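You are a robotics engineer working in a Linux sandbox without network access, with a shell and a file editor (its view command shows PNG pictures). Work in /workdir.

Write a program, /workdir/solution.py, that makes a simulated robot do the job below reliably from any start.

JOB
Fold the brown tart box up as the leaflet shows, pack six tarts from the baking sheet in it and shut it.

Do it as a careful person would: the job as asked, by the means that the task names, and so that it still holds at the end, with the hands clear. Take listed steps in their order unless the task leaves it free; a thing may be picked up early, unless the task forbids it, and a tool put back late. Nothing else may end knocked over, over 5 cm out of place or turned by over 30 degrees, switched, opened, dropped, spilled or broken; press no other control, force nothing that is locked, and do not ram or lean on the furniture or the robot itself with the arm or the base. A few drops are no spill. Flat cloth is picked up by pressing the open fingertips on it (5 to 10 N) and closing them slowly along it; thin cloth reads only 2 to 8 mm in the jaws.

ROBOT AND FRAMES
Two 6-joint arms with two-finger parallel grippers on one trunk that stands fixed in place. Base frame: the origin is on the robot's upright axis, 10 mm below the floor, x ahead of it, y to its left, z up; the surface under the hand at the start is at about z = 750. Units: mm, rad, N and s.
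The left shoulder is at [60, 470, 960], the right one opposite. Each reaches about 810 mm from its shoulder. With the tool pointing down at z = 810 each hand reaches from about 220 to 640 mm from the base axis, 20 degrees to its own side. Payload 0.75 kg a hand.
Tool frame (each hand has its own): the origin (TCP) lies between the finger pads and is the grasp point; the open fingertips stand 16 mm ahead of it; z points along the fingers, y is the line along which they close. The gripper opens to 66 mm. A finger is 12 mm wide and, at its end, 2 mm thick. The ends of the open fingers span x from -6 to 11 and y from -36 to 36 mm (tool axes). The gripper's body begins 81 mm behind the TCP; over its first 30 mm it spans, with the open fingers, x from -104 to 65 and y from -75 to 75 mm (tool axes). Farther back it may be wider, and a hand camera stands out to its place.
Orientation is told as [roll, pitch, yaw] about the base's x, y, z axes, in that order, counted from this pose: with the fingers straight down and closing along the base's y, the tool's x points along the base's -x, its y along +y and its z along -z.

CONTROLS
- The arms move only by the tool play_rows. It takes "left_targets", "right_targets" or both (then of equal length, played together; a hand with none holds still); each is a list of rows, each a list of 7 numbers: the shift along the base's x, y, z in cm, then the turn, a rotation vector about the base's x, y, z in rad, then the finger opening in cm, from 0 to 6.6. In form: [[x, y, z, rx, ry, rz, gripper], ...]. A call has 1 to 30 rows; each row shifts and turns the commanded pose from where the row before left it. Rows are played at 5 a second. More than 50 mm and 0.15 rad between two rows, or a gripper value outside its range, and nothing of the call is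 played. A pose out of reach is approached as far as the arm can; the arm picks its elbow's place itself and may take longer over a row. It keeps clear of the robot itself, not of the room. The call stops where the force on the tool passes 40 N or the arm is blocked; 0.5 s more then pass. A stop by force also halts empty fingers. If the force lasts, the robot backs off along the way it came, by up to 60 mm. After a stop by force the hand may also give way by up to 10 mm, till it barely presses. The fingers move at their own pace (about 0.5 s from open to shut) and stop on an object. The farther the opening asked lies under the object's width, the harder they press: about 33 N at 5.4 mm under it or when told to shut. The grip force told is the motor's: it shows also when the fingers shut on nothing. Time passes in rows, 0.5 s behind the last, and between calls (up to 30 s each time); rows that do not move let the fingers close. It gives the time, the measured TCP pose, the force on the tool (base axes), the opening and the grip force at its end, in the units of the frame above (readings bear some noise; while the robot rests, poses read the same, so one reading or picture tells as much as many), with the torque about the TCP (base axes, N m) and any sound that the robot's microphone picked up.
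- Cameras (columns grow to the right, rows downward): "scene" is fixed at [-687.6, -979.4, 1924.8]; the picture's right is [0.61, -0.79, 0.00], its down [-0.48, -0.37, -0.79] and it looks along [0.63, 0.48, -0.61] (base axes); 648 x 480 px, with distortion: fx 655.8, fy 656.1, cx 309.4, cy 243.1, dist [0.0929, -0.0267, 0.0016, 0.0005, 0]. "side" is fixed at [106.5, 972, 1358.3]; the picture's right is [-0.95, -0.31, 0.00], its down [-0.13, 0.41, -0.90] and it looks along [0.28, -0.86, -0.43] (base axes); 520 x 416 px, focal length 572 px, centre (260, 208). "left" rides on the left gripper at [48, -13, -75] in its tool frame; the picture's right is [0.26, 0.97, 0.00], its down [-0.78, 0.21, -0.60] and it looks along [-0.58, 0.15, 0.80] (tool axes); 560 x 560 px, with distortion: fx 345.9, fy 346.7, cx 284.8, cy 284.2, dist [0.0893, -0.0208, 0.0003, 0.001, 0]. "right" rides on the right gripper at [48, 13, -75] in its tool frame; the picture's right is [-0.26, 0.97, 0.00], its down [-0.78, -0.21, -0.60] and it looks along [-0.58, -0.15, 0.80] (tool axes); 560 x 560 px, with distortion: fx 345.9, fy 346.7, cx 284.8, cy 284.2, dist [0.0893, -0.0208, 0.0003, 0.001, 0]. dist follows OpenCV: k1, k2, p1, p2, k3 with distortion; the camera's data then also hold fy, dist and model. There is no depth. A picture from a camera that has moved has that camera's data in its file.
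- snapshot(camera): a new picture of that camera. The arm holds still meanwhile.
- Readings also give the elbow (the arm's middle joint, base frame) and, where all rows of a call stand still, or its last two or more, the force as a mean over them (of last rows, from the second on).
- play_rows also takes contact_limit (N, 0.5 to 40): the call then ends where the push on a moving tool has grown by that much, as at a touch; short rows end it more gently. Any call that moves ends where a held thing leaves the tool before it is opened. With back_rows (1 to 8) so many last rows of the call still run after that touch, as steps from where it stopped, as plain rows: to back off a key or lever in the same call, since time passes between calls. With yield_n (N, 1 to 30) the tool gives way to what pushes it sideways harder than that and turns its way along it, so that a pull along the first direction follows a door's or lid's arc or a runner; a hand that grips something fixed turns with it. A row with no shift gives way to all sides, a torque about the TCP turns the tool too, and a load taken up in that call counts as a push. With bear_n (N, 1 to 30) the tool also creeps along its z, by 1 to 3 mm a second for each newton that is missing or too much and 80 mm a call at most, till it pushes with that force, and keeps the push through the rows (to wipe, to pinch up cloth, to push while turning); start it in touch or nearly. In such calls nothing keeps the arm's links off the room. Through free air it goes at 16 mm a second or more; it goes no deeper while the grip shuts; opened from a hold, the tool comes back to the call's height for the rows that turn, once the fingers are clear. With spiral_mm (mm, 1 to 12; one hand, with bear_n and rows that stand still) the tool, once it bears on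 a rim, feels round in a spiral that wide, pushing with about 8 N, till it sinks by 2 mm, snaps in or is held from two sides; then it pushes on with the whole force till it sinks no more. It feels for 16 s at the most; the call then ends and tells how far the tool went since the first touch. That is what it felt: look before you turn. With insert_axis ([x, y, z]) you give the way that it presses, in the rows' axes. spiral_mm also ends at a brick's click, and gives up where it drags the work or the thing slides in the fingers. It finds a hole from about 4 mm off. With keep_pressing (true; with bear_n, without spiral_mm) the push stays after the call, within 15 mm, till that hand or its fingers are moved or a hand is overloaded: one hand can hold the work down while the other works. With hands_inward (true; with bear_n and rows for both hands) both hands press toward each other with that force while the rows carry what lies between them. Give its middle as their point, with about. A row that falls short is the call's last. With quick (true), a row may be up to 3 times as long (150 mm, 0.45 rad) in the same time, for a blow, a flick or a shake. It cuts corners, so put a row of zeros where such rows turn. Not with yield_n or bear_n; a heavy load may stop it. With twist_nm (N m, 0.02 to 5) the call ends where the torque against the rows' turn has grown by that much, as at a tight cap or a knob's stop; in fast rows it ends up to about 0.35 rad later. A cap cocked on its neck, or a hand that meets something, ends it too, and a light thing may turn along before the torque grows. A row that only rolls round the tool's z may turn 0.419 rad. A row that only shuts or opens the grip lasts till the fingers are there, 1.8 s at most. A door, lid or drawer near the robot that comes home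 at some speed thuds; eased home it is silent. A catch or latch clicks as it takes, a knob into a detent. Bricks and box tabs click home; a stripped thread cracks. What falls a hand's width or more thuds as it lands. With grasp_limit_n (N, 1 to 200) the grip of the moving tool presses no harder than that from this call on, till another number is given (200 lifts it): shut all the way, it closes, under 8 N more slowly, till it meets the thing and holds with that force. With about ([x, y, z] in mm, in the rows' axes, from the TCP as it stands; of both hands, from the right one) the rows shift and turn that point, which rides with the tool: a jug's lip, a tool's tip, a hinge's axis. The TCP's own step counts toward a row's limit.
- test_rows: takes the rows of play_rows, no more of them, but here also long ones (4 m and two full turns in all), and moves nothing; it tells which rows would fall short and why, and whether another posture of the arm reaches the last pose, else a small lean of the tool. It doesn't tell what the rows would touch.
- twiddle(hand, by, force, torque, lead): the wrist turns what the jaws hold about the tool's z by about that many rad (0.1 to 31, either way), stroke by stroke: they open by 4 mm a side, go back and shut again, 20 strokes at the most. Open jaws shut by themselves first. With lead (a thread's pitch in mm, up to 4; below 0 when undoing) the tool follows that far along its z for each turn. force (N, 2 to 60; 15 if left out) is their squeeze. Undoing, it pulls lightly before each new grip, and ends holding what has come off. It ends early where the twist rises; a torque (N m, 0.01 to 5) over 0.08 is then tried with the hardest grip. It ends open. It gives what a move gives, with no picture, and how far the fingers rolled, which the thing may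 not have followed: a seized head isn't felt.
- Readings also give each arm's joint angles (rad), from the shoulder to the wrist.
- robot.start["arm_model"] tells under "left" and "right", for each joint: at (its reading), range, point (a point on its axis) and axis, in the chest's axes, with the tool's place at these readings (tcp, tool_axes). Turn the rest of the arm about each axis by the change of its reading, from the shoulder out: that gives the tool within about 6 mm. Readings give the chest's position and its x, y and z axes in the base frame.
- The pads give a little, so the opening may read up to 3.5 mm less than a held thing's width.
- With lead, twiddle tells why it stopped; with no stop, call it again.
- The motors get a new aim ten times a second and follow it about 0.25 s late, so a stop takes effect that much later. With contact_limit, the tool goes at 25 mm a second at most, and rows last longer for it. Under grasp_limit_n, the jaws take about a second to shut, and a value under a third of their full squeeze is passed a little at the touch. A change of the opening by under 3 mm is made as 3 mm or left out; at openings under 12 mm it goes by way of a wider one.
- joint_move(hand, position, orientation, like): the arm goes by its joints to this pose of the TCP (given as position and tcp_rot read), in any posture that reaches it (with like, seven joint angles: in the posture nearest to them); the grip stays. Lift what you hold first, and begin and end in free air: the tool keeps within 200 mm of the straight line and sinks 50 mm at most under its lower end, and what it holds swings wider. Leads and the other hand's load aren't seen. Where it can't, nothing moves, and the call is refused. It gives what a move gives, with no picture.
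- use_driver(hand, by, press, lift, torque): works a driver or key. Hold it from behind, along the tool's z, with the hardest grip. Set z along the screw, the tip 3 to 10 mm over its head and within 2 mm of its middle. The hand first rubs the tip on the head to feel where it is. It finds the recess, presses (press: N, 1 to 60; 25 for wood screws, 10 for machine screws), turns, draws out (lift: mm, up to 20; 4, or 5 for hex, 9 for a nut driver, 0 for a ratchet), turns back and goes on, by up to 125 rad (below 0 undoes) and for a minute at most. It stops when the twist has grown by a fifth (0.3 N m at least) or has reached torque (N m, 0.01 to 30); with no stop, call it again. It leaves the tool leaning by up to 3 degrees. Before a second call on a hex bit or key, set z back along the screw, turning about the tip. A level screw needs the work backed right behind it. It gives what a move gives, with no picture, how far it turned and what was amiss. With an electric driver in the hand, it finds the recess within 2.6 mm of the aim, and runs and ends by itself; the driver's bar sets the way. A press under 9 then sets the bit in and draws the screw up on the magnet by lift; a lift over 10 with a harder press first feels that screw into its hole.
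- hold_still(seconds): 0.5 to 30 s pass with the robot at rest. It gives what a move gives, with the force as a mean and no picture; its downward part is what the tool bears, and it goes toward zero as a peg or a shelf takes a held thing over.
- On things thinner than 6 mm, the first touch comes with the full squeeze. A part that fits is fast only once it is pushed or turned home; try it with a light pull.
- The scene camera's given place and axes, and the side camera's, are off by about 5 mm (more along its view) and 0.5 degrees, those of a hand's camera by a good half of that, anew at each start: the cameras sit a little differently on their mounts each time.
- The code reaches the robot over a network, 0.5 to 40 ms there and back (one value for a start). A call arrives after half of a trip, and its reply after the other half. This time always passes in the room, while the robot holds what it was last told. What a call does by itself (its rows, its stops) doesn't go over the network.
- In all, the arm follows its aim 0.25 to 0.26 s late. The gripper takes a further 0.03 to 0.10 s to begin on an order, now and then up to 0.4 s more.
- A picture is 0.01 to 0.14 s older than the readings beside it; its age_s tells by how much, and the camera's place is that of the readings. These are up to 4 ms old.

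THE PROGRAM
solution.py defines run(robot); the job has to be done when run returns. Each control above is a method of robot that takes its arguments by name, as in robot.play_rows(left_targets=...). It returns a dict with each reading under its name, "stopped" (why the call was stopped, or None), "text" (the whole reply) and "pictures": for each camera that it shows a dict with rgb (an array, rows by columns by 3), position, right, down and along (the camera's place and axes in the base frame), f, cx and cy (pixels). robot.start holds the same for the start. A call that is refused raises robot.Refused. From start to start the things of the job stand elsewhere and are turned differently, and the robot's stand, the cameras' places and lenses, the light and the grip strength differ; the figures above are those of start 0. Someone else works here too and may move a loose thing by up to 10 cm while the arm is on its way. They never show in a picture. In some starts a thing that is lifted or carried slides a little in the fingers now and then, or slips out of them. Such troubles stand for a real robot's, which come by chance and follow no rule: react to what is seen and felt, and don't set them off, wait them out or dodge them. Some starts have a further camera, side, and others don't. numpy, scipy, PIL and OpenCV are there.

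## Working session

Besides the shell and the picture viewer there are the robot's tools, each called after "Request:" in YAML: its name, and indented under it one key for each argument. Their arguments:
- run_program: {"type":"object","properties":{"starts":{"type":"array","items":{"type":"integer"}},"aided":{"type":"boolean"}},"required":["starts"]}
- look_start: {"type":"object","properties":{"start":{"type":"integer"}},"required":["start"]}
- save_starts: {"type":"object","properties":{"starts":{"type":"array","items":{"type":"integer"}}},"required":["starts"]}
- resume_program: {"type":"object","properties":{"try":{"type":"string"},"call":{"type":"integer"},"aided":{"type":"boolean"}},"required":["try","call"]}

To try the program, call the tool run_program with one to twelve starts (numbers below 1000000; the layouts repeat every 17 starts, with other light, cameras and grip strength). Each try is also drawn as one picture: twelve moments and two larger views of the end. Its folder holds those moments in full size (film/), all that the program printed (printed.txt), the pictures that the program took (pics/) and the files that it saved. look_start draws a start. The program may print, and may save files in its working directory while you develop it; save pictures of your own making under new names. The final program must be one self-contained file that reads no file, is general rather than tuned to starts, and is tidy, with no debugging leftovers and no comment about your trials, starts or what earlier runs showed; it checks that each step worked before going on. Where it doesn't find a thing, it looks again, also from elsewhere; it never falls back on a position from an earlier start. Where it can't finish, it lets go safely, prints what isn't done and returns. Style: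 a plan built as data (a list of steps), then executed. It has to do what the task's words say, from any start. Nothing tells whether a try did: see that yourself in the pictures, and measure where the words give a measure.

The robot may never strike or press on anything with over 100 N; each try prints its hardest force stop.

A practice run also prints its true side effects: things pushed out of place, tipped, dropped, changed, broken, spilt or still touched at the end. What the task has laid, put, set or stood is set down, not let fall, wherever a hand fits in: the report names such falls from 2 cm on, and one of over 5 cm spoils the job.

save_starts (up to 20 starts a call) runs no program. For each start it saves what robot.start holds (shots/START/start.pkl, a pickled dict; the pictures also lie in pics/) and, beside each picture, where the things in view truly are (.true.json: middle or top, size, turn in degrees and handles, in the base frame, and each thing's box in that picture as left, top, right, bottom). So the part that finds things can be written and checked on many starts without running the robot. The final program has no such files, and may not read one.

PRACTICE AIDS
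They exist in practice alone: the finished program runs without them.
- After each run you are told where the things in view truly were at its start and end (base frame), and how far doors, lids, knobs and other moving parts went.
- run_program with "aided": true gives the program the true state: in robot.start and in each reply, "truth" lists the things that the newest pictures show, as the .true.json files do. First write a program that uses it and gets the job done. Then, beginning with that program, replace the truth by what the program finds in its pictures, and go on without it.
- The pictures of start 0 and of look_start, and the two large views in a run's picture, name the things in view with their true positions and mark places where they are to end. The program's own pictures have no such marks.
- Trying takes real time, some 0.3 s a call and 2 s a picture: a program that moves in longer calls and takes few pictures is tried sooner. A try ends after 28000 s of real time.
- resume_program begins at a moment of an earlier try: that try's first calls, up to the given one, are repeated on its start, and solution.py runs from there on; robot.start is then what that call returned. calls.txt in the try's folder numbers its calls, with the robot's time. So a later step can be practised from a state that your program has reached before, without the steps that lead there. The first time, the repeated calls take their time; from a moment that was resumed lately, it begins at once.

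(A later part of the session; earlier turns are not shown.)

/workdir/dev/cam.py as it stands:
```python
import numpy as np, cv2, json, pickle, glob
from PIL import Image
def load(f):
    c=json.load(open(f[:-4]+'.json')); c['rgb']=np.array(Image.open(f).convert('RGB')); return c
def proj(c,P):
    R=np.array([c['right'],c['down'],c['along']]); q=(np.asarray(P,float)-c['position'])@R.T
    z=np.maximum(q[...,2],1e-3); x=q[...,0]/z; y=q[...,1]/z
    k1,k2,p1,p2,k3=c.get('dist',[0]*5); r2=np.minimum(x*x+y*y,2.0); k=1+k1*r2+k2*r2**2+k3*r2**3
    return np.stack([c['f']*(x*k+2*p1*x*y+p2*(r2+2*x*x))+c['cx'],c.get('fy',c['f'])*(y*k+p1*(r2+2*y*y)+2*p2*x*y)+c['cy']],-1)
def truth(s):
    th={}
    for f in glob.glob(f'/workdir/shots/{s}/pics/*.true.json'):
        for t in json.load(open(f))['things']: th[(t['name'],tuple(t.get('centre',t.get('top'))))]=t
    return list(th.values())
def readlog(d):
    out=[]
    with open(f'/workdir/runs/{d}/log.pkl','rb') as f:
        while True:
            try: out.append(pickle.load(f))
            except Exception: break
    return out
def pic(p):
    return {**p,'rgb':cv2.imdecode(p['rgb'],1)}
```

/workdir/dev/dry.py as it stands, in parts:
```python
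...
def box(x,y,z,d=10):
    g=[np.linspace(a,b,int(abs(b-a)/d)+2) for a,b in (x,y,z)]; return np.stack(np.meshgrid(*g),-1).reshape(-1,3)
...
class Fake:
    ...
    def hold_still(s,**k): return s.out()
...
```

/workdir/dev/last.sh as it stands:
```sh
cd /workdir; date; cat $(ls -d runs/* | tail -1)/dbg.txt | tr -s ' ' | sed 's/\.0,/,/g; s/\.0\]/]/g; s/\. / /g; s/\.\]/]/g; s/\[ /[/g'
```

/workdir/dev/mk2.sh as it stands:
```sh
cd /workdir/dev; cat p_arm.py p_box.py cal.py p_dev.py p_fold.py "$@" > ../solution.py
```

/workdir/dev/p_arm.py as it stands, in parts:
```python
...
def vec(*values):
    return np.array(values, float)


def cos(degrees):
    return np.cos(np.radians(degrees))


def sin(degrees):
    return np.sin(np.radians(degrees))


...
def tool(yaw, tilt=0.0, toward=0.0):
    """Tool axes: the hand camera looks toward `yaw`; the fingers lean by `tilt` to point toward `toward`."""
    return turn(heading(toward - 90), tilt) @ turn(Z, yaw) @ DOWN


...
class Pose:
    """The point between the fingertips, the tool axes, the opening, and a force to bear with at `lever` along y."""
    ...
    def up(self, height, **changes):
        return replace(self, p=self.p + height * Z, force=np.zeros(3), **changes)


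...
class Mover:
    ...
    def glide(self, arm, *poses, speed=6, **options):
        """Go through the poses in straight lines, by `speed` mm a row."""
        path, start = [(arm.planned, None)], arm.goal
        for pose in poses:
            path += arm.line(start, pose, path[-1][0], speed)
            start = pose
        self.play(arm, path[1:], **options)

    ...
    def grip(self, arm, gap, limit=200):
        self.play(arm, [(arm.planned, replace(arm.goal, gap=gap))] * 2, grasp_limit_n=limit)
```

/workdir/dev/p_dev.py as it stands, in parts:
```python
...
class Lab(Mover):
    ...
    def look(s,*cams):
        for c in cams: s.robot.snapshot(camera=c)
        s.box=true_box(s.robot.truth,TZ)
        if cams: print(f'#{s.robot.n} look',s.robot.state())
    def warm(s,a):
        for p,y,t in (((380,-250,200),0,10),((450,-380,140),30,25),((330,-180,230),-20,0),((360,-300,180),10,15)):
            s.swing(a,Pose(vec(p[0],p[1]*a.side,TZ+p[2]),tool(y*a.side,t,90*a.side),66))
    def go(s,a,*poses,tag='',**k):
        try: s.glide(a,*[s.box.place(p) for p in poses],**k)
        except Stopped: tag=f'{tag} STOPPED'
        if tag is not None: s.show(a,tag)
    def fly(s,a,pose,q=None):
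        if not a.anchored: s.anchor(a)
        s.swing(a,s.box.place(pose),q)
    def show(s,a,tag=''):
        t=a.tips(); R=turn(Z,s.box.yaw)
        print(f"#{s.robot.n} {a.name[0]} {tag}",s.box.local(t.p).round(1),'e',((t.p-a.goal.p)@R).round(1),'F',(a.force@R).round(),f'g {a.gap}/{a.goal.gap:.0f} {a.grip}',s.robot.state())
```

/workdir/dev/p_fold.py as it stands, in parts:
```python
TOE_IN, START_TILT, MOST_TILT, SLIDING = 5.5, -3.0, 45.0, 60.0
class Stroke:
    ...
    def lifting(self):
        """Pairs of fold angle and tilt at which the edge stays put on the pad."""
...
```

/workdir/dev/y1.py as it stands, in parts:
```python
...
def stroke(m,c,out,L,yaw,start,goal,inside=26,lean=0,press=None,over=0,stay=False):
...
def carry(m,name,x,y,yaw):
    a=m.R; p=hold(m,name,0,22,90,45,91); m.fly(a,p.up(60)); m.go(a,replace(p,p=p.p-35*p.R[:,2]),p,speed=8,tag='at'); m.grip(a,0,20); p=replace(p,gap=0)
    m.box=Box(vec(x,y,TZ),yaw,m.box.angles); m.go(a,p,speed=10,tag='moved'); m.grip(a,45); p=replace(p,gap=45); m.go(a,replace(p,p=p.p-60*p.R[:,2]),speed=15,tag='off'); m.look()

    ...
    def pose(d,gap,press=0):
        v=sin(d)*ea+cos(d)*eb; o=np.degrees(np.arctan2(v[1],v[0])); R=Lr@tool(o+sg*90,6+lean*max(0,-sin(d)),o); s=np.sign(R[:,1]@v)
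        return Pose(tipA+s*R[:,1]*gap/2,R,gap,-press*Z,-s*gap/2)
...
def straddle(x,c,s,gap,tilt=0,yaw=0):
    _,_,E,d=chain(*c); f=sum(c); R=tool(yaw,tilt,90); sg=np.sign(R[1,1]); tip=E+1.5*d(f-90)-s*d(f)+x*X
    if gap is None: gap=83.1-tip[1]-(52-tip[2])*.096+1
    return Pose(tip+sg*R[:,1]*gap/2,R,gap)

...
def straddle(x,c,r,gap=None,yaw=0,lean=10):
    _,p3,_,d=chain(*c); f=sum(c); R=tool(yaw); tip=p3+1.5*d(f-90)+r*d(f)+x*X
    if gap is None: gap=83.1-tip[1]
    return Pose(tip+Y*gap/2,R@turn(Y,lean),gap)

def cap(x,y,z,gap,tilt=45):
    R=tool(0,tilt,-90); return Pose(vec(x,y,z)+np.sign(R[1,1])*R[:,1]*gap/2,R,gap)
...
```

```bash
cd /workdir; ls pics | head -50; ls runs | tail -8; cat runs/038_start5/dbg.txt | tr -s ' ' | tail -40; ls runs/038_start5 runs/038_start5/pics | head -60
```

```text
a.jpg
b.jpg
e1.png
e2.png
m_left0.png
m_left1.png
m_right0.png
m_right1.png
m_scene0.png
m_scene1.png
m_side0.png
m_side1.png
035_start5
036_start5
037_start5
038_start5
039_start5
040_start12
040_start13
040_start7
#12 look c3=87 FBE=81 NBE=81 NFE=86 FS=78 FFE=79 NS=75 c1=37 c2=10 FW=67 flap=67 NW=71 box=(396.0, -260.0, 742.0, 6, 0)
#14 r at [-107. 0.2 22.9] e [-1. 0.2 -0.6] F [1. 0. 4.] g 44.9/45 0.0 
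#16 r moved [-105.9 0.5 23.8] e [0.1 0.5 0.3] F [-1. -2. 2.] g 2.1/0 20.4 NFE=87 NS=90 box=(390.0, -219.0, 743.0, -1, 0)
#18 r off [-104.9 -0.1 83.1] e [ 0.1 -0.1 -0.4] F [-1. -0. -5.] g 44.7/45 0.1 NFE=86 NS=83 box=(390.0, -219.0, 742.0, -1, 0)
#20 look 
#22 r at [105.8 -0.5 24.8] e [-0.2 -0.5 1.3] F [1. 1. 4.] g 44.7/45 0.0 
#24 r moved [106.7 -0.8 24. ] e [ 0.7 -0.8 0.5] F [-10. -7. 1.] g 2.1/0 19.6 FS=90 FFE=85 c1=34 box=(385.0, -184.0, 743.0, 0, 1)
#26 r off [104.9 -1.5 80.8] e [-0.1 -1.5 -2.7] F [ 0. 0. -6.] g 44.5/45 0.1 FS=87 FFE=82 box=(385.0, -184.0, 742.0, 0, 0)
#28 look 
#32 r down 18 [12.5 96.3 2. ] e [0.5 0.4 0.9] F [-1. -2. 14.] g 65.1/65 0.1 
#34 r [94. 41.] [ 9.9 80.2 17.3] e [-2.1 -1. -1.2] F [ 3. 8. 20.] g 41.8/42 0.0 NFE=96 FS=83 FFE=96 c1=91 c2=12 box=(385.0, -188.0, 742.0, 1, 0)
#35 look FFE=97
#36 l over [-80.4 77.6 55.8] e [-2.4 0.4 2. ] F [-3. 6. 4.] g 60.1/60 0.0 NFE=97 FFE=98 NS=82
#37 l cap [-77.7 73. 47.2] e [ 0.3 -0. 4.2] F [-4. 6. 4.] g 48.1/48 0.0 
#38 l cap [-77.9 71.8 40.1] e [ 0.1 -1.2 5.1] F [-3. 7. 5.] g 48.1/48 0.4 c3=88
#40 look 
#41 r off [ 12.2 34.6 162.8] e [-0.4 -0.3 -1.4] F [-0. 1. -6.] g 65.9/66 0.0 c3=96 NFE=87 FFE=87 c1=77 box=(385.0, -189.0, 742.0, 1, 0)
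#44 look 
#45 r on [66.4 82.2 56.8] e [0.4 3.7 8.7] F [3. 4. 2.] g 33.4/32 0.0 NS=83 box=(386.0, -187.0, 742.0, 1, 0)
#46 l away [-126.4 235.1 124.8] e [-1.2 0.2 -0.2] F [ 3. -7. -4.] g 65.9/66 0.1 c3=98 c1=78
#47 r (88, 25, 108) [66.1 77. 50.8] e [0.1 6.1 9.3] F [8. 8. 1.] g 24.6/24 0.3 c3=108 NFE=89 FS=85 FFE=89 NS=85 c1=84 box=(386.0, -188.0, 742.0, 1, 0)
#48 r (90, 35, 110) [67. 72.6 37.3] e [1. 2. 4.5] F [2. 1. 5.] g 24.8/25 1.5 c3=125 NFE=90 FS=86 FFE=90 NS=86 c1=89 c2=15
#49 r (90, 50, 110) [67.9 75.1 33.9] e [ 1.9 2.2 10.3] F [-8. -7. 9.] g 20.6/20 3.8 c3=127 FS=87 NS=87 c1=90 c2=23 box=(387.0, -187.0, 742.0, 1, 0)
#50 r (90, 65, 105) [70.4 77.6 28.7] e [ 4.4 2.5 12.4] F [-11. -10. 14.] g 19.9/16 5.8 c3=128 c2=27 box=(388.0, -185.0, 742.0, 1, 0)
#51 r (90, 90, 90) [71.6 79.2 22.7] e [ 5.6 0.9 12.1] F [-9. -8. 11.] g 19.7/10 4.9 c3=126 c2=33 box=(388.0, -183.0, 742.0, 1, 0)
#53 r pinch [71.2 83.6 19.9] e [5.2 5.4 9.3] F [-5. -5. 7.] g 9.0/0 20.0 c3=122 FS=88 NS=88 c1=91 c2=58 box=(387.0, -184.0, 742.0, 1, 0)
#54 r press [71.2 83.7 19.3] e [5.2 5.4 8.7] F [-2. -1. 21.] g 8.0/0 31.9 c3=121 c1=90
#55 r ease [65.7 80.6 7.1] e [-0.3 2.4 -3.5] F [-6. -5. -1.] g 17.4/18 2.2 c3=122 c2=47 box=(384.0, -184.0, 742.0, 2, 0)
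#57 r pinch [65.4 81.1 7.2] e [-0.6 2.8 -3.4] F [-2. -3. -0.] g 8.4/0 27.4 c3=121 c2=58 box=(383.0, -186.0, 743.0, 1, 0)
#58 r press [66.9 79.6 6.7] e [ 0.9 1.4 -3.9] F [ 2. 3. 12.] g 8.4/0 26.5 c2=59 box=(384.0, -188.0, 742.0, 1, 0)
#59 r ease [65. 80.4 6.8] e [-1. 2.1 -3.8] F [-4. -2. 1.] g 18.7/18 1.1 c3=120 c2=49 box=(382.0, -183.0, 742.0, 1, 0)
#61 r pinch [65.1 80.9 7.3] e [-0.9 2.6 -3.3] F [-2. -0. 0.] g 8.2/0 32.8 c3=122 c2=58 box=(382.0, -187.0, 743.0, 1, 1)
#62 r press [66.6 79.3 6.1] e [ 0.6 1. -4.5] F [ 3. 4. 13.] g 8.2/0 32.8 c3=121 box=(383.0, -188.0, 742.0, 1, 0)
#63 r ease [65. 79.7 4.2] e [-1. 1.5 -6.4] F [-5. -4. 0.] g 18.3/18 1.6 c2=48 box=(382.0, -184.0, 742.0, 1, 0)
#65 look 
#67 r open [68.1 74.7 4.4] e [-0.9 1.5 -6.2] F [7. 5. 0.] g 40.3/40 0.3 c3=101 NFE=89 FFE=89 c1=86 c2=36 box=(383.0, -175.0, 742.0, 3, 0)
#71 look c3=111 c2=26 c4=-3 box=(387.0, -178.0, 838.0, 4, 9)
runs/038_start5:
calls.txt
dbg.txt
film
film.png
log.pkl
pics
printed.txt
solution.py

runs/038_start5/pics:
368_right.json
368_right.png
380_right.json
380_right.png
389_right.json
389_right.png
397_right.json
397_right.png
404_left.json
404_left.png
408_left.json
408_left.png
409_right.json
409_right.png
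413_right.json
413_right.png
414_left.json
414_left.png
434_left.json
434_left.png
435_right.json
435_right.png
439_left.json
439_left.png
440_right.json
440_right.png
441_scene.json
441_scene.png
```

View /workdir/start0/pics/000_scene.png

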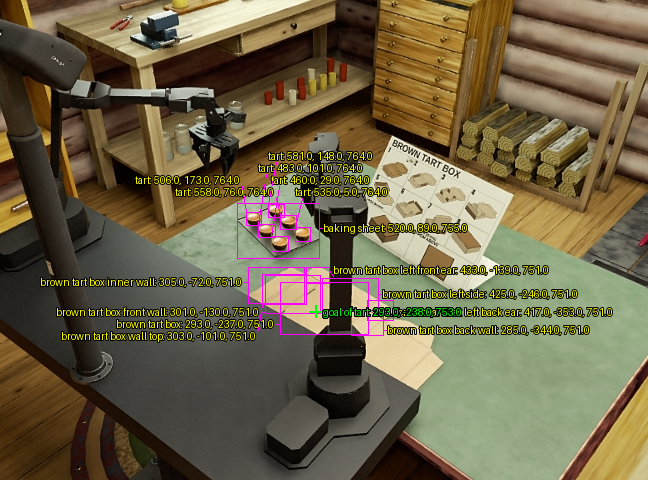

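```bash
cd /workdir; cat dev/x7.py dev/x8.py dev/x12.py; cat runs/036_start5/dbg.txt | tr -s ' ' | tail -50 | cut -c1-190; cat dev/dry.py
```

```text
def run(robot):
    m=Lab(robot); m.warm(m.R)
    m.fly(m.R,Pose(vec(0,0,150),tool(90),66)); m.look('right')
    carry(m,'far side',410,-215,0)
    fold(m,'near side',0,90,174,57)
    fold(m,'far side',0,90,174,57)
    m.fly(m.R,Pose(vec(0,0,150),tool(90),66)); m.look('right','scene')
def run(robot):
    m=Lab(robot); m.warm(m.R)
    for n in ('far front ear','near front ear','far back ear','near back ear'): print('--',n); ear(m,n)
    m.fly(m.R,Pose(vec(0,0,150),tool(90),66)); m.look('right')
    carry(m,'far side',385,-235,0)
    fold3(m,174)
    m.fly(m.R,Pose(vec(0,60,150),tool(0),66)); m.look('right')
    for i in range(2): stroke(m,vec(0,81.6),90,59.3,0,m.box.angles['front wall'],80,26,press=20,over=max(0,48*cos(m.box.angles['front wall']+m.box.angles['inner wall'])))
    m.fly(m.R,Pose(vec(0,0,150),tool(90),66)); m.look('right')
def run(robot):
    m=Lab(robot); m.warm(m.R); m.warm(m.L); a,b=m.L,m.R
    m.fly(m.R,Pose(vec(0,110,150),tool(0),66)); m.look('right')
    for ins in (2,2,26):
        A=m.box.angles; stroke(m,vec(0,139.4),90,47.4,0,A['wall top']*1.14+A['inner wall'],106,ins)
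    for i in range(2): stroke(m,vec(0,81.6),90,59.3,0,m.box.angles['front wall'],80,26,over=max(0,48*cos(m.box.angles['front wall']+m.box.angles['inner wall'])))
    m.fly(m.R,Pose(vec(0,0,150),tool(90),66)); m.look('right')
    carry(m,'near side',390,-220,0)
    m.fly(m.R,Pose(vec(0,0,150),tool(90),66)); m.look('right')
    carry(m,'far side',385,-185,0)
    m.fly(m.R,Pose(vec(0,60,150),tool(0),66)); m.look('right')
#14 r free [ 86.8 68. 134.1] e [ 0.4 -0. -1.9] F [ 3. 2. -5.] g 57.8/58 0.0 FFE=79 box=(425.0, -229.0, 742.0, 4, 0)
#15 look 
-- near front ear
#17 look 
#19 r down [-116. 53.6 6.5] e [0.2 0.6 0.1] F [ 4. 2. 22.] g 65.3/66 0.0 
#21 r end [-79.1 38.8 3.5] e [ 4.7 -1.8 0.2] F [ 9. 4. 13.] g 6.7/6 10.7 NS=72 FFE=78 NFE=149 box=(418.0, -253.0, 742.0, -12, 0)
#23 r free [-85.6 69.2 136.2] e [0.8 1.2 0.2] F [ 0. 1. -6.] g 57.5/58 0.1 NS=71 NFE=86 box=(413.0, -257.0, 742.0, -11, 0)
#24 look 
-- far back ear
#26 look 
#28 r down [117. -53.3 6.2] e [ 0.9 -0.3 -0.2] F [-2. 0. 21.] g 65.3/66 0.1 
#30 r end [ 83.2 -44.1 3.1] e [-0.5 -3.5 -0.2] F [-12. -8. 23.] g 6.1/6 0.3 FS=72 FBE=142 box=(415.0, -256.0, 742.0, -12, 0)
#32 r free [ 87.5 -68.5 133.8] e [ 1.1 -0.5 -2.2] F [ 0. 1. -5.] g 58.4/58 0.0 FBE=81
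#33 look 
-- near back ear
#35 look 
#37 r down [-115.3 -52.5 6.1] e [ 0.8 0.6 -0.4] F [ 1. 0. 25.] g 65.5/66 0.0 
#39 r end [-80.5 -44.7 3.4] e [ 3.2 -4.1 0.1] F [ 4. -1. 16.] g 5.0/6 0.1 NS=75 NFE=85 NBE=142 box=(414.0, -256.0, 742.0, -11, 0)
#41 r free [-84.6 -67.6 136.5] e [1.8 0.4 0.4] F [-1. -0. -5.] g 58.0/58 0.0 NBE=81 box=(411.0, -251.0, 742.0, -11, 0)
#42 look 
#44 look 
#46 r at [109. -0.7 23.5] e [ 0.7 -0.7 0.1] F [2. 2. 4.] g 44.9/45 0.0 
#48 r moved [109.9 -1.7 22.7] e [ 1.6 -1.7 -0.7] F [12. 5. -3.] g 2.1/0 20.5 FS=85 box=(387.0, -235.0, 742.0, -1, 0)
#50 r off [113.8 -1.4 81.3] e [ 0.2 -1.4 -1.9] F [-0. 1. -6.] g 44.5/45 0.1 
#52 look 
-- c3 0.214
#55 r down 2 [ -1.3 163.1 1.9] e [-1.3 -1.4 0.7] F [-4. -4. 13.] g 53.5/54 0.1 
#57 r [48. 44.] [ -1.4 154.3 21.1] e [-1.4 -0.3 1.2] F [-0. 5. 22.] g 48.5/36 6.0 c2=10 c3=37 box=(388.0, -236.0, 742.0, 0, 0)
#59 r free [ 0. 172.4 78.1] e [0. 1. 0.4] F [ -8. -10. 0.] g 64.0/66 0.2 c2=0 c3=17 box=(389.0, -236.0, 742.0, 0, 0)
-- c3 16.886
#62 r down 2 [ 1. 160.6 2. ] e [ 1. -0.4 0.5] F [ 4. 5. 13.] g 47.2/47 1.3 box=(389.0, -237.0, 742.0, 0, 0)
#64 r [65. 44.] [ 0.7 151. 19.5] e [ 0.7 -2.3 0.9] F [ 2. 6. 22.] g 44.1/36 5.6 c2=7 c3=57 box=(391.0, -239.0, 742.0, 1, 0)
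#66 r free [ -0.5 173.2 77.4] e [-0.5 1.8 -0.3] F [-7. -9. 1.] g 65.5/66 0.0 c2=0 c3=30
-- c3 29.486
#69 r down 25 [ 1. 146.1 2.1] e [ 1. -0.6 1.1] F [-4. -3. 12.] g 65.5/66 0.1 c3=29 box=(391.0, -240.0, 742.0, 1, 0)
#71 r [101. 40.] [ -0.9 128.1 15.1] e [-0.9 -1.4 -0.9] F [ 1. 8. 19.] g 36.1/38 0.0 c2=11 c3=90 box=(393.0, -244.0, 742.0, 2, 0)
#72 r [140. 45.] [ -0.9 118.8 8.6] e [-0.9 -1.3 -0.6] F [ 3. 10. 24.] g 13.7/14 0.0 c2=7 c3=130
#74 r free [ 0. 148.8 78.3] e [0. 0.9 0.6] F [-7. -9. 1.] g 65.9/66 0.0 c2=1 c3=74 box=(393.0, -245.0, 742.0, 2, 0)
-- c3 74.982
#77 r down 54 [ 0.9 115.3 1.8] e [ 0.9 -1.3 0.7] F [-5. -3. 11.] g 61.7/62 0.0 
#79 r [174. 11.] [ 0.6 90.9 4.8] e [ 0.6 -3.4 0. ] F [-7. 0. 20.] g 18.1/18 0.1 FFE=79 c2=25 c3=154 box=(393.0, -247.0, 742.0, 3, 0)
#81 r free [ 1.8 119.4 79.4] e [1.8 1. 1.7] F [-1. 0. -4.] g 65.9/66 0.1 FS=78 c2=11 c3=90 box=(393.0, -250.0, 742.0, 2, 0)
#83 look 
#86 r down 1 [ -0.2 111.4 2.3] e [-0.2 -1.7 1.3] F [-5. -6. 15.] g 65.1/66 0.0 
#88 r [48. 45.] [ -1.7 100.1 23.4] e [-1.7 -1.3 -0.8] F [ 3. 7. 22.] g 54.8/48 8.9 c1=44 c2=15 c3=94 box=(395.0, -253.0, 742.0, 4, 0)
#90 r free [ 0.2 114.4 77.9] e [ 0.2 -0. 0.2] F [-7. -7. 1.] g 65.7/66 0.1 c1=20 c2=10 c3=91
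#93 r down 11 [ 0.7 102.9 1.8] e [ 0.7 -0.6 0.8] F [-1. -1. 11.] g 65.3/66 0.0 
#95 r [74. 44.] [-2.2 89.5 20.9] e [-2.2 -1.9 -1.8] F [ 5. 9. 18.] g 50.2/48 5.8 c1=71 FFE=84 NFE=91 c3=87 box=(396.0, -258.0, 742.0, 6, 0)
#97 r free [ 0.8 104. 78.5] e [ 0.8 -0.7 0.8] F [-6. -6. 0.] g 65.9/66 0.0 c1=37 FFE=79 NFE=86 box=(396.0, -260.0, 742.0, 6, 0)
#99 look 
"""dry run of solution.py on an ideal robot with the truth of a saved start: catches reach errors and near hands"""
import sys,pickle,os,runpy,numpy as np
sys.path.insert(0,'/workdir/dev')
from cam import truth
from scipy.spatial.transform import Rotation as Rot
from scipy.spatial import cKDTree
R0=np.diag([-1.,1,-1])
def box(x,y,z,d=10):
    g=[np.linspace(a,b,int(abs(b-a)/d)+2) for a,b in (x,y,z)]; return np.stack(np.meshgrid(*g),-1).reshape(-1,3)
BODY=np.r_[box((-30,30),(-75,75),(-135,-81)),box((-106,-30),(-22,22),(-135,-88)),box((30,65),(-25,25),(-95,-68)),box((-30,30),(-32,32),(-230,-135))]
def TR(n):
    if len(sys.argv)<3: return truth(n)
    from cam import readlog
    T={}
    for _,_,o in readlog(sys.argv[2])[:int(sys.argv[3])+1 if len(sys.argv)>3 else None]:
        for t in o.get('truth',[]): T[t['name']]=t
    return list(T.values())
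class Fake:
    class Refused(Exception): pass
    def __init__(s,n):
        s.start=pickle.load(open(f'/workdir/shots/{n}/start.pkl','rb')); s.start["truth"]=TR(n); s.n=0; s.t=0; s.slab=s.sing=1e9
        s.p={h:[np.array(s.start[h+'_position']),Rot.from_euler('xyz',s.start[h+'_tcp_rot']).as_matrix()@R0,66] for h in ('left','right')}
        s.q={h:np.array(s.start[h+'_joint angles'])[[0,1,3,4,5,6]] for h in s.p}
    def out(s):
        o=dict(s.start); o['text']=''; o['stopped']=None; s.n+=1; o['clock']=s.t
        for h,(p,R,g) in s.p.items():
            o[h+'_position']=list(p); o[h+'_tcp_rot']=list(Rot.from_matrix(R@R0).as_euler('xyz')); o[h+'_finger_gap']=g; o[h+'_joint angles']=list(np.insert(s.q[h],2,0))
        return o
    def step(s):
        P=[]
        for h,(p,R,g) in s.p.items():
            s.q[h]=M['Arm'](h).joints(p,R,s.q[h]); P.append(p+BODY@R.T); s.slab=min(s.slab,np.maximum(P[-1][:,0]-165,P[-1][:,2]-842).min()); s.sing=min(s.sing,abs(s.q[h][4]))
        d,i=cKDTree(P[0]).query(P[1]); s.where=(BODY[i[d.argmin()]],BODY[d.argmin()]); return d.min()
    def play_rows(s,**k):
        d=s.slab=s.sing=1e9
        for i in range(len(k.get('left_targets') or k['right_targets'])):
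            for h in s.p:
                if h+'_targets' in k:
                    r=np.array(k[h+'_targets'][i]); a=s.p[h]; a[0]=a[0]+10*r[:3]; a[1]=Rot.from_rotvec(r[3:6]).as_matrix()@a[1]; a[2]=10*r[6]
                    assert 0<=r[6]<=6.6,r
            d=min(d,s.step()); s.t+=.2
        s.t+=.5
        if d<25: print('call',s.n+1,'hands',round(d),'mm apart',s.where)
        if s.slab<0 or s.sing<.15: print('call',s.n+1,'slab',round(s.slab),'pitch',round(s.sing,2))
        return s.out()
    def joint_move(s,hand,position,orientation,**k):
        s.p[hand][:2]=np.array(position),Rot.from_euler('xyz',orientation).as_matrix()@R0; s.step(); return s.out()
    def snapshot(s,**k): return s.out()
    def hold_still(s,**k): return s.out()
os.makedirs('/tmp/dry',exist_ok=True); os.chdir('/tmp/dry'); open('printed.txt','w')
M=runpy.run_path('/workdir/solution.py'); f=Fake(int(sys.argv[1])); M['run'](f); print('ok',f.n,'calls',round(f.t),'s')
```

```bash
cd /workdir; cat > dev/y2.py <<'EOF'
class Knee(Stroke):
    c3=72
    def knee(s,angle): return max(0,angle-s.c3,s.start*s.share)
    def edge(s,angle,tilt):
        k=s.knee(angle)
        out=s.inside+6.7*cos(k)+s.length*cos(angle)+1.5*sin(angle); high=6.7*sin(k)+s.length*sin(angle)-1.5*(1+cos(angle))-2*sin(max(tilt,0))
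        return out*cos(tilt)+high*sin(tilt),high*cos(tilt)-out*sin(tilt)
    def gap(s,angle,tilt):
        if angle<90+tilt-TOE_IN:
            a,b=s.edge(angle,tilt); return a-b*sin(TOE_IN)
        k=s.knee(angle); high=1.5+2*sin(max(tilt,0))-6.7*sin(k)
        return (1.5+(s.inside+6.7*cos(k))*sin(angle)+high*cos(angle))/sin(angle-tilt)
def draw(m,c3max,known,goal,inside,x=0):
    a=m.R; A=m.box.angles; start=A['wall top']+A['inner wall']; k=Knee(vec(x,132.7),90,47.4,0,start,0); k.c3=c3max; k.share=A['wall top']/start
    out,high=k.edge(start,0); tuck=high*.148+3.5; reach=max(out+5-tuck,9); k.inside=min(inside,65.5-reach); G=k.inside+reach
    p=k.pose(START_TILT,G); w=replace(p,p=p.p+tuck*Y); m.fly(a,w.up(75)); m.go(a,w.up(high*.5),speed=10,tag=None)
    m.go(a,p.up(2),p,replace(p,force=-6*Z),k.pose(-2.9,G,20),speed=3,tag=f'down {k.inside:.0f}')
    C=k.lifting(); f0,t0=C[-1]; f1=max(f0+1,known); t1=max(t0,min(f1-84.5,24))
    C+=[(f,np.interp(f,(f0,f1,goal),(t0,t1,47))) for f in np.linspace(f0,goal,int((goal-f0)/6)+2)[1:]]
    for i in range(0,len(C),4): m.go(a,*[k.pose(t,k.gap(f,t),20) for f,t in C[i:i+4]],speed=7,tag=str(np.round(C[:i+4][-1])),grasp_limit_n=200)
    f,t=C[-1]; m.robot.hold_still(seconds=3)
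    back=[k.pose(u,k.gap(h,u),8) for h,u in C[::-2] if 110<h<f-5] if f>145 else [k.pose(t,min(66,k.gap(f,t)+12),8)]; t=max(t,30)
    m.go(a,*back,k.pose(t*.5,66,5),k.pose(t*.4,66).up(10),k.pose(0,66).up(75),speed=12,tag='free',grasp_limit_n=200); m.look()
EOF
cat > dev/x14.py <<'EOF'
def run(robot):
    m=Lab(robot); m.warm(m.R)
    m.fly(m.R,Pose(vec(0,110,150),tool(0),66)); m.look('right')
    for ins in (2,2,2):
        A=m.box.angles; stroke(m,vec(0,139.4),90,47.4,0,A['wall top']*1.14+A['inner wall'],80,ins)
    draw(m,72,80,134,20)
    draw(m,72,128,178,46)
    m.fly(m.R,Pose(vec(0,60,150),tool(0),66)); m.look('right')
EOF
sh dev/mk2.sh y1.py y2.py x14.py; sed -i 's/k.share=A\[.wall top.\]\/start/k.share=A["wall top"]\/max(start,1)/' dev/y2.py; sh dev/mk2.sh y1.py y2.py x14.py; python3 dev/dry.py 5 036_start5 66
```

```text
ok 53 calls 96 s
```

Request:
resume_program:
  try: "036_start5"
  call: 264
  aided: true

```text
start 5: the program ran to its end; ended at 721 s after 50 calls; force stops 0; side effects: none; picture: runs/041_start5/film.png
truly, at the start (base frame, mm): brown tart box middle [398.0, -130.0, 742.0], turned -178.0 degrees; tart middle [463.0, 313.0, 754.0], turned 78.0 degrees; brown tart box inside top [398.0, -132.0, 743.0], turned -178.0 degrees; tart middle [568.0, 272.0, 754.0], turned 41.0 degrees; tart middle [594.0, 202.0, 754.0], turned -33.0 degrees; tart middle [543.0, 341.0, 754.0], turned 115.0 degrees; tart middle [515.0, 173.0, 754.0], turned -70.0 degrees; tart middle [489.0, 243.0, 754.0], turned 4.0 degrees; brown tart box front wall middle [395.0, -23.0, 742.0], turned to -0.0 degrees (shut 90.0, open 0.0); brown tart box wall top middle [394.0, 6.0, 742.0], turned to -0.0 degrees (shut 90.0, open 0.0); brown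 tart box inner wall middle [393.0, 34.0, 742.0], turned to -0.0 degrees (shut 90.0, open 0.0); brown tart box right front ear middle [263.0, -27.0, 742.0], turned to -0.0 degrees (shut 90.0, open 0.0); brown tart box right side middle [266.0, -134.0, 742.0], turned to 0.0 degrees (shut 90.0, open 0.0); baking sheet middle [529.0, 257.0, 745.0], turned 20.0 degrees; brown tart box left front ear middle [527.0, -19.0, 742.0], turned to -0.0 degrees (shut 90.0, open 0.0); brown tart box left side middle [530.0, -126.0, 742.0], turned to 0.0 degrees (shut 90.0, open 0.0)
truly, at the end (base frame, mm): brown tart box middle [394.0, -248.0, 742.0], turned -178.0 degrees; tart middle [463.0, 313.0, 754.0], turned 78.0 degrees; brown tart box inside top [394.0, -250.0, 743.0], turned -178.0 degrees; tart middle [568.0, 272.0, 754.0], turned 41.0 degrees; tart middle [594.0, 202.0, 754.0], turned -33.0 degrees; tart middle [543.0, 341.0, 754.0], turned 115.0 degrees; tart middle [515.0, 173.0, 754.0], turned -70.0 degrees; tart middle [489.0, 243.0, 754.0], turned 4.0 degrees; brown tart box inner wall middle [388.0, -113.0, 767.0], turned to 90.1 degrees (shut 90.0, open 0.0); brown tart box left front ear middle [474.0, -161.0, 772.0], turned to 78.7 degrees (shut 90.0, open 0.0); brown tart box right front ear middle [306.0, -171.0, 774.0], turned to 85.3 degrees (shut 90.0, open 0.0); brown tart box front wall middle [389.0, -141.0, 742.0], turned to 0.0 degrees (shut 90.0, open 0.0); brown tart box wall top middle [388.0, -112.0, 742.0], turned to 9.1 degrees (shut 90.0, open 0.0); brown tart box left side middle [505.0, -244.0, 767.0], turned to 78.5 degrees (shut 90.0, open 0.0); brown tart box right side middle [281.0, -253.0, 766.0], turned to 75.2 degrees (shut 90.0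, open 0.0); brown tart box left back ear middle [481.0, -327.0, 772.0], turned to 81.1 degrees (shut 90.0, open 0.0)
truly, parts that move: brown tart box front wall turns from 90 (shut) to 0 (open) degrees: -0 at the start, -0.1 to 6.4 on the way, 0 at the end; brown tart box wall top turns from 90 (shut) to 0 (open) degrees: -0 at the start, -0.2 to 21.8 on the way, 9.1 at the end; brown tart box inner wall turns from 90 (shut) to 0 (open) degrees: -0 at the start, -0 to 154.4 on the way, 90.1 at the end; brown tart box right front ear turns from 90 (shut) to 0 (open) degrees: -0 at the start, -0 to 85.3 on the way, 85.3 at the end; brown tart box right side turns from 90 (shut) to 0 (open) degrees: 0 at the start, 0 to 75.2 on the way, 75.2 at the end; brown tart box left front ear turns from 90 (shut) to 0 (open) degrees: -0 at the start, -0 to 79.7 on the way, 78.7 at the end; brown tart box left side turns from 90 (shut) to 0 (open) degrees: 0 at the start, 0 to 84.9 on the way, 78.5 at the end; brown tart box left back ear turns from 90 (shut) to 0 (open) degrees: 81.1 at the start, 81.1 to 81.1 on the way, 81.1 at the end
```

```bash
cd /workdir; sh dev/last.sh
```

```text
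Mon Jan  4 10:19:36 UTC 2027
#8 look FFE=78 NFE=85 FS=85 NS=75 FBE=81 NBE=81 FW=68 flap=67 NW=71 box=(387, -235, 742, -1, 0)
#11 r down 2 [-1 163.4 1.7] e [-1 -1.1 0.5] F [-3 -5 13] g 54.0/54 0.0 
#13 r [48 44] [-1.3 153.2 20.8] e [-1.3 -1.5 0.8] F [0 5 23] g 47.7/36 7.0 c2=8 c3=39 box=(390, -238, 742, 1, 0)
#15 r free [-0.6 171.9 78.1] e [-0.6 0.5 0.4] F [-8 -10 0] g 63.8/66 0.2 c2=0 c3=18 box=(391, -237, 742, 1, 0)
#18 r down 2 [0.6 160.5 1.7] e [0.6 -0.3 0.2] F [4 4 13] g 47.2/47 0.8 box=(391, -238, 742, 1, 0)
#20 r [66 44] [0.3 150.7 19.5] e [0.3 -2.4 1.1] F [2 4 22] g 43.7/35 5.6 c2=6 c3=59 box=(393, -240, 742, 2, 0)
#22 r free [-0.3 172 77.6] e [-0.3 0.6 -0.1] F [-8 -9 0] g 65.7/66 0.1 c2=0 c3=31 box=(393, -241, 742, 2, 0)
#25 r down 2 [-0.2 158 1.9] e [-0.2 -0.1 0.3] F [-6 -4 11] g 41.8/41 0.0 
#27 r [79 44] [-0.8 147.8 14.4] e [-0.8 -3.3 -2.1] F [1 4 21] g 29.6/30 0.0 c2=8 c3=85
#29 r free [0.4 172.6 76.7] e [0.4 1.2 -1 ] F [-8 -9 1] g 65.9/66 0.0 c2=0 c3=47 box=(393, -242, 742, 2, 0)
#32 r down 20 [0.8 140.7 1.6] e [0.8 -0.4 0.3] F [1 4 23] g 56.5/57 0.1 
#33 r [65 6] [0.5 138 5.5] e [0.5 1.1 0 ] F [7 11 16] g 49.8/49 0.2 c2=4 c3=60
#34 r [88 15] [0.2 130.9 7.9] e [0.2 0.4 0 ] F [6 12 17] g 37.4/37 0.0 c2=8 c3=79
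#35 r [111 31] [-0.2 124.9 10.7] e [-0.2 -0.1 -0.3] F [4 9 20] g 28.3/29 0.0 c2=10 c3=101
#36 r [134 47] [-0.2 118.9 10.6] e [-0.2 -0.7 -0.9] F [5 10 24] g 19.3/20 0.0 c3=126 box=(393, -243, 742, 2, 0)
#38 r free [0 147.1 76.9] e [0 1.4 -0.8] F [-7 -7 0] g 65.7/66 0.0 c2=1 c3=71
#41 r down 46 [1.3 117.9 1.7] e [1.3 -0.9 0.6] F [-3 1 24] g 65.5/64 0.1 
#42 r [89 5] [0.5 116 5.6] e [0.5 2 0.1] F [8 12 16] g 56.3/55 0.0 c2=3 c3=82 box=(393, -244, 742, 2, 0)
#43 r [113 17] [0.1 111.1 10.9] e [0.1 0.6 0.4] F [6 11 20] g 50.2/50 1.1 c1=6 c2=7 c3=98 box=(394, -245, 742, 3, 0)
#44 r [137 28] [-0.2 104.3 12.1] e [-0.2 -0 -0.9] F [6 10 18] g 38.6/40 0.0 c1=0 c2=8 c3=127
#45 r [160 39] [-0.2 95.7 10.5] e [-0.2 -0.5 -1.1] F [4 10 22] g 22.3/24 0.0 FFE=80 c3=150
#46 r [178 47] [-0.3 88.1 6.2] e [-0.3 -1.6 -1.1] F [2 10 26] g 6.3/9 0.0 FFE=79 c2=22 c3=154 FS=84 box=(394, -246, 742, 3, 0)
#48 r free [0.5 120.6 76.4] e [0.5 0.9 -1.3] F [-8 -7 1] g 65.9/66 0.0 c2=9 c3=90 FS=78 box=(394, -248, 742, 2, 0)
#50 look 
```

```bash
cd /workdir; cat > dev/x14.py <<'EOF'
def run(robot):
    m=Lab(robot); m.warm(m.R)
    m.fly(m.R,Pose(vec(0,110,150),tool(0),66)); m.look('right')
    for i in range(2):
        A=m.box.angles; stroke(m,vec(0,132.7),90,54.1,0,A['wall top']+A['inner wall']*.88,80,8)
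    for i in range(2):
        A=m.box.angles; stroke(m,vec(0,139.4),90,47.4,0,A['wall top']*1.14+A['inner wall'],70,3)
    draw(m,72,80,134,20)
    draw(m,85,128,178,46)
    m.fly(m.R,Pose(vec(0,60,150),tool(0),66)); m.look('right')
EOF
sh dev/mk2.sh y1.py y2.py x14.py
```

```text
(no output)
```

Request:
resume_program:
  try: "036_start5"
  call: 264
  aided: true

```text
start 5: the program ran to its end; ended at 738 s after 58 calls; force stops 0; side effects: none; picture: runs/042_start5/film.png
truly, at the start (base frame, mm): brown tart box middle [398.0, -130.0, 742.0], turned -178.0 degrees; tart middle [463.0, 313.0, 754.0], turned 78.0 degrees; brown tart box inside top [398.0, -132.0, 743.0], turned -178.0 degrees; tart middle [568.0, 272.0, 754.0], turned 41.0 degrees; tart middle [594.0, 202.0, 754.0], turned -33.0 degrees; tart middle [543.0, 341.0, 754.0], turned 115.0 degrees; tart middle [515.0, 173.0, 754.0], turned -70.0 degrees; tart middle [489.0, 243.0, 754.0], turned 4.0 degrees; brown tart box front wall middle [395.0, -23.0, 742.0], turned to -0.0 degrees (shut 90.0, open 0.0); brown tart box wall top middle [394.0, 6.0, 742.0], turned to -0.0 degrees (shut 90.0, open 0.0); brown tart box inner wall middle [393.0, 34.0, 742.0], turned to -0.0 degrees (shut 90.0, open 0.0); brown tart box right front ear middle [263.0, -27.0, 742.0], turned to -0.0 degrees (shut 90.0, open 0.0); brown tart box right side middle [266.0, -134.0, 742.0], turned to 0.0 degrees (shut 90.0, open 0.0); baking sheet middle [529.0, 257.0, 745.0], turned 20.0 degrees; brown tart box left front ear middle [527.0, -19.0, 742.0], turned to -0.0 degrees (shut 90.0, open 0.0); brown tart box left side middle [530.0, -126.0, 742.0], turned to 0.0 degrees (shut 90.0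, open 0.0)
truly, at the end (base frame, mm): brown tart box middle [394.0, -263.0, 742.0], turned -176.0 degrees; tart middle [463.0, 313.0, 754.0], turned 78.0 degrees; brown tart box inside top [394.0, -265.0, 743.0], turned -176.0 degrees; tart middle [568.0, 272.0, 754.0], turned 41.0 degrees; tart middle [594.0, 202.0, 754.0], turned -33.0 degrees; tart middle [543.0, 341.0, 754.0], turned 115.0 degrees; tart middle [515.0, 173.0, 754.0], turned -70.0 degrees; tart middle [489.0, 243.0, 754.0], turned 4.0 degrees; brown tart box inner wall middle [385.0, -136.0, 773.0], turned to 22.0 degrees (shut 90.0, open 0.0); brown tart box right front ear middle [304.0, -189.0, 774.0], turned to 85.7 degrees (shut 90.0, open 0.0); brown tart box left front ear middle [468.0, -173.0, 770.0], turned to 78.7 degrees (shut 90.0, open 0.0); brown tart box front wall middle [386.0, -156.0, 742.0], turned to 0.0 degrees (shut 90.0, open 0.0); brown tart box wall top middle [384.0, -130.0, 745.0], turned to 82.6 degrees (shut 90.0, open 0.0); brown tart box left side middle [503.0, -255.0, 767.0], turned to 84.7 degrees (shut 90.0, open 0.0); brown tart box right side middle [282.0, -271.0, 766.0], turned to 75.2 degrees (shut 90.0, open 0.0); brown tart box right back ear middle [315.0, -352.0, 774.0], turned to 81.0 degrees (shut 90.0, open 0.0)
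truly, parts that move: brown tart box front wall turns from 90 (shut) to 0 (open) degrees: -0 at the start, -0.2 to 0.8 on the way, 0 at the end; brown tart box wall top turns from 90 (shut) to 0 (open) degrees: -0 at the start, -0 to 144.1 on the way, 82.6 at the end; brown tart box inner wall turns from 90 (shut) to 0 (open) degrees: -0 at the start, -1.2 to 46.5 on the way, 22 at the end; brown tart box right front ear turns from 90 (shut) to 0 (open) degrees: -0 at the start, -0 to 97.1 on the way, 85.7 at the end; brown tart box right side turns from 90 (shut) to 0 (open) degrees: 0 at the start, 0 to 75.2 on the way, 75.2 at the end; brown tart box left front ear turns from 90 (shut) to 0 (open) degrees: -0 at the start, -0 to 98.9 on the way, 78.7 at the end; brown tart box left side turns from 90 (shut) to 0 (open) degrees: 0 at the start, 0 to 84.9 on the way, 84.7 at the end; brown tart box left back ear turns from 90 (shut) to 0 (open) degrees: 81.1 at the start, 81.1 to 81.1 on the way, 81.1 at the end
```

```bash
cd /workdir; sh dev/last.sh
```

```text
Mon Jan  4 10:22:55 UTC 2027
#8 look FFE=78 NFE=85 FS=85 NS=75 FBE=81 NBE=81 FW=68 flap=67 NW=71 box=(387, -235, 742, -1, 0)
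#11 r down 6 [-0.2 158.5 2.2] e [-0.2 -0.4 1.2] F [-6 -9 13] g 65.3/66 0.0 
#13 r [48 41] [-1.3 148.4 21.7] e [-1.3 0.3 -0.5] F [5 10 17] g 54.6/46 6.4 c2=31 c3=14 box=(389, -238, 742, 1, 0)
#15 r free [0.3 160 78.9] e [0.3 -0.2 1.2] F [-8 -9 0] g 65.5/66 0.1 c2=12 c3=-1 box=(389, -240, 742, 1, 0)
#18 r down 8 [0.6 155.7 2.4] e [0.6 0.4 1.3] F [2 2 12] g 61.1/61 0.0 box=(389, -241, 742, 1, 0)
#20 r [59 40] [-0.9 145.3 19.9] e [-0.9 -0.8 -1.1] F [2 7 20] g 52.7/44 4.7 c2=42 c3=13 box=(392, -246, 742, 2, 0)
#22 r free [0.8 159.4 78 ] e [0.8 0.7 0.3] F [-8 -8 1] g 64.9/66 0.1 c2=19 c3=-1 box=(391, -247, 742, 2, 0)
#25 r down 3 [1.1 160.6 3.4] e [1.1 0.8 1.9] F [-2 -0 12] g 46.8/47 0.6 c2=16 c3=0 box=(391, -248, 742, 2, 0)
#27 r [69 43] [1.1 151.1 21.3] e [1.1 -1.1 3.3] F [-1 3 26] g 45.8/35 5.8 c2=38 c3=25 box=(393, -249, 742, 3, 0)
#29 r free [-0.3 171.3 77.8] e [-0.3 0.9 0.1] F [-8 -9 0] g 65.9/66 0.0 c2=16 c3=9
#32 r down 3 [0.1 158.9 3.2] e [0.1 0.5 1.7] F [-1 -0 11] g 44.1/44 0.4 c2=15 box=(393, -250, 742, 3, 0)
#34 r [75 43] [-0.5 149.7 19.6] e [-0.5 -1.5 2.6] F [-1 3 26] g 42.0/32 8.9 c2=35 c3=36 box=(394, -251, 742, 4, 0)
#36 r free [-0.5 170.8 77.4] e [-0.5 0.4 -0.3] F [-8 -7 1] g 65.9/66 0.0 c2=16 c3=18
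#39 r down 20 [0.6 144.5 2 ] e [0.6 -0.3 0.9] F [-1 3 20] g 65.9/64 0.1 
#40 r [52 7] [-0.3 142.6 6.5] e [-0.3 1 -0.1] F [6 11 16] g 58.8/58 0.1 c2=27 c3=22 box=(395, -252, 742, 4, 0)
#41 r [76 20] [-1.2 135.3 11 ] e [-1.2 -0.8 -0.9] F [5 11 17] g 48.5/50 0.1 c2=41 c3=33 box=(395, -253, 742, 4, 0)
#42 r [99 31] [-1.7 129.3 13.2] e [-1.7 0.2 -0.4] F [6 10 19] g 39.3/38 0.0 c2=54 c3=41
#43 r [122 42] [-1.3 121.5 11.7] e [-1.3 -0.8 -0.8] F [3 9 24] g 24.1/26 0.1 c2=74 c3=46
#44 r [134 47] [-1.3 119 10.6] e [-1.3 -0.6 -0.9] F [3 9 24] g 19.3/20 0.0 c2=88 c3=41
#46 r free [-1 145.1 77.4] e [-1 -0.6 -0.3] F [-8 -6 1] g 65.7/66 0.0 c2=48 c3=22 box=(394, -255, 742, 4, 0)
#49 r down 46 [0.6 117.3 1.8] e [0.6 -0.7 0.7] F [-1 3 21] g 62.6/63 0.1 
#50 r [87 5] [-0.7 115.4 4.9] e [-0.7 1.6 -0.3] F [7 11 16] g 55.9/54 0.0 c2=57 c3=23 box=(394, -257, 742, 4, 0)
#51 r [110 15] [-1.7 110.1 9.1] e [-1.7 -0.8 -0.8] F [6 10 16] g 50.6/50 0.1 c2=68 c3=28 box=(395, -259, 742, 5, 0)
#52 r [132 26] [-1.9 103.4 12.4] e [-1.9 -2.3 -0.5] F [4 9 18] g 41.6/42 0.1 c1=1 c2=88 c3=33 box=(395, -260, 742, 5, 0)
#53 r [155 37] [-1.6 95.9 11.5] e [-1.6 -2.2 -0.9] F [2 7 24] g 27.5/29 0.0 FFE=86 NFE=86 c1=0 c2=115 c3=36
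#54 r [178 47] [-1.3 87.9 7.9] e [-1.3 -1.9 0.5] F [2 8 28] g 11.3/9 11.9 FFE=98 NFE=97 c2=144 c3=25
#56 r free [-1.3 119.6 77.7] e [-1.3 -0.1 0 ] F [-6 -6 1] g 65.5/66 0.1 FFE=79 NFE=86 c2=83 c3=22 box=(394, -263, 742, 4, 0)
#58 look 
```

```bash
cd /workdir; tail -14 runs/042_start5/calls.txt | cut -c1-80; cat > dev/x15.py <<'EOF'
def run(robot):
    m=Lab(robot); m.warm(m.R); m.warm(m.L); a,b=m.L,m.R
    m.fly(m.R,Pose(vec(0,60,150),tool(0),66)); m.look('right')
    def L(): return 52.6+6.7*cos(m.box.angles['wall top'])
    def over(): A=m.box.angles; return max(0,48*cos(A['front wall']+A['wall top']+A['inner wall']))
    for i in range(2): stroke(m,vec(0,81.6),90,L(),0,m.box.angles['front wall'],80,26,over=over())
    m.fly(m.R,Pose(vec(0,0,150),tool(90),66)); m.look('right')
    carry(m,'near side',390,-220,0)
    m.fly(m.R,Pose(vec(0,0,150),tool(90),66)); m.look('right')
    carry(m,'far side',385,-185,0)
    m.fly(m.R,Pose(vec(0,60,150),tool(0),66)); m.look('right'); x=-78
    m.fly(a,cap(x-20,200,190,60))
    k,t=stroke(m,vec(12,81.6),90,L(),0,m.box.angles['front wall'],88,24,press=20,stay=True); m.look('left')
    m.go(a,cap(x,56,115,60),cap(x,56,75,60),speed=12,tag='over')
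    for z in (58,48): m.go(a,cap(x,56,z,48),speed=4,tag='cap')
    m.look('left','right')
    g=b.goal; s=np.sign(g.R[1,1]); g=replace(g,p=g.p+s*g.R[:,1]*(66-g.gap)/2,gap=66,lever=-s*33); m.glide(b,g,g.up(3),replace(g.up(3),p=g.p+3*Z-70*g.R[:,2]),replace(g.up(3),p=g.p+70*Z-90*g.R[:,2]),speed=10); m.show(b,'off'); x=66; m.look()
    q=straddle(x,(84,85,28),26,50); m.fly(b,q.up(70)); m.look('right','left')
    m.go(b,q.up(5),straddle(x,(84,88,38),26,32),speed=6,tag='on')
    g=a.goal; m.glide(a,replace(g,p=g.p+vec(0,0,15),gap=66),replace(g,p=g.p+vec(-25,60,40),gap=66),replace(g,p=g.p+vec(-50,160,90),gap=66),speed=12); m.show(a,'away')
    for C,r in (((88,90,45),28),((90,90,55),30),((90,90,68),32),((90,90,80),34),((90,90,90),36)):
        m.go(b,straddle(x,C,r),speed=4,tag=str(C))
        if b.force[2]>25: break
    else:
        for i in range(2):
            m.grip(b,0); m.robot.hold_still(seconds=2); m.show(b,'pinch'); m.glide(b,b.goal.up(0,gap=18)); m.show(b,'ease')
    m.look('left','right'); m.glide(b,b.goal.up(20)); m.grip(b,50); m.show(b,'open'); m.glide(b,b.goal.up(100),speed=15)
    m.look('left','right','scene')
EOF
sh dev/mk2.sh y1.py y2.py x15.py; python3 dev/dry.py 5 042_start5
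```

```text
309 710.9 s hold_still
310 714.9 s play_rows
311 715.8 s play_rows
312 717.5 s play_rows
313 721.6 s play_rows
314 723.0 s play_rows
315 724.3 s play_rows
316 726.1 s play_rows
317 727.4 s play_rows
318 729.3 s play_rows
319 732.8 s hold_still
320 736.9 s play_rows
321 738.3 s play_rows
322 738.3 s snapshot
ok 81 calls 124 s
```

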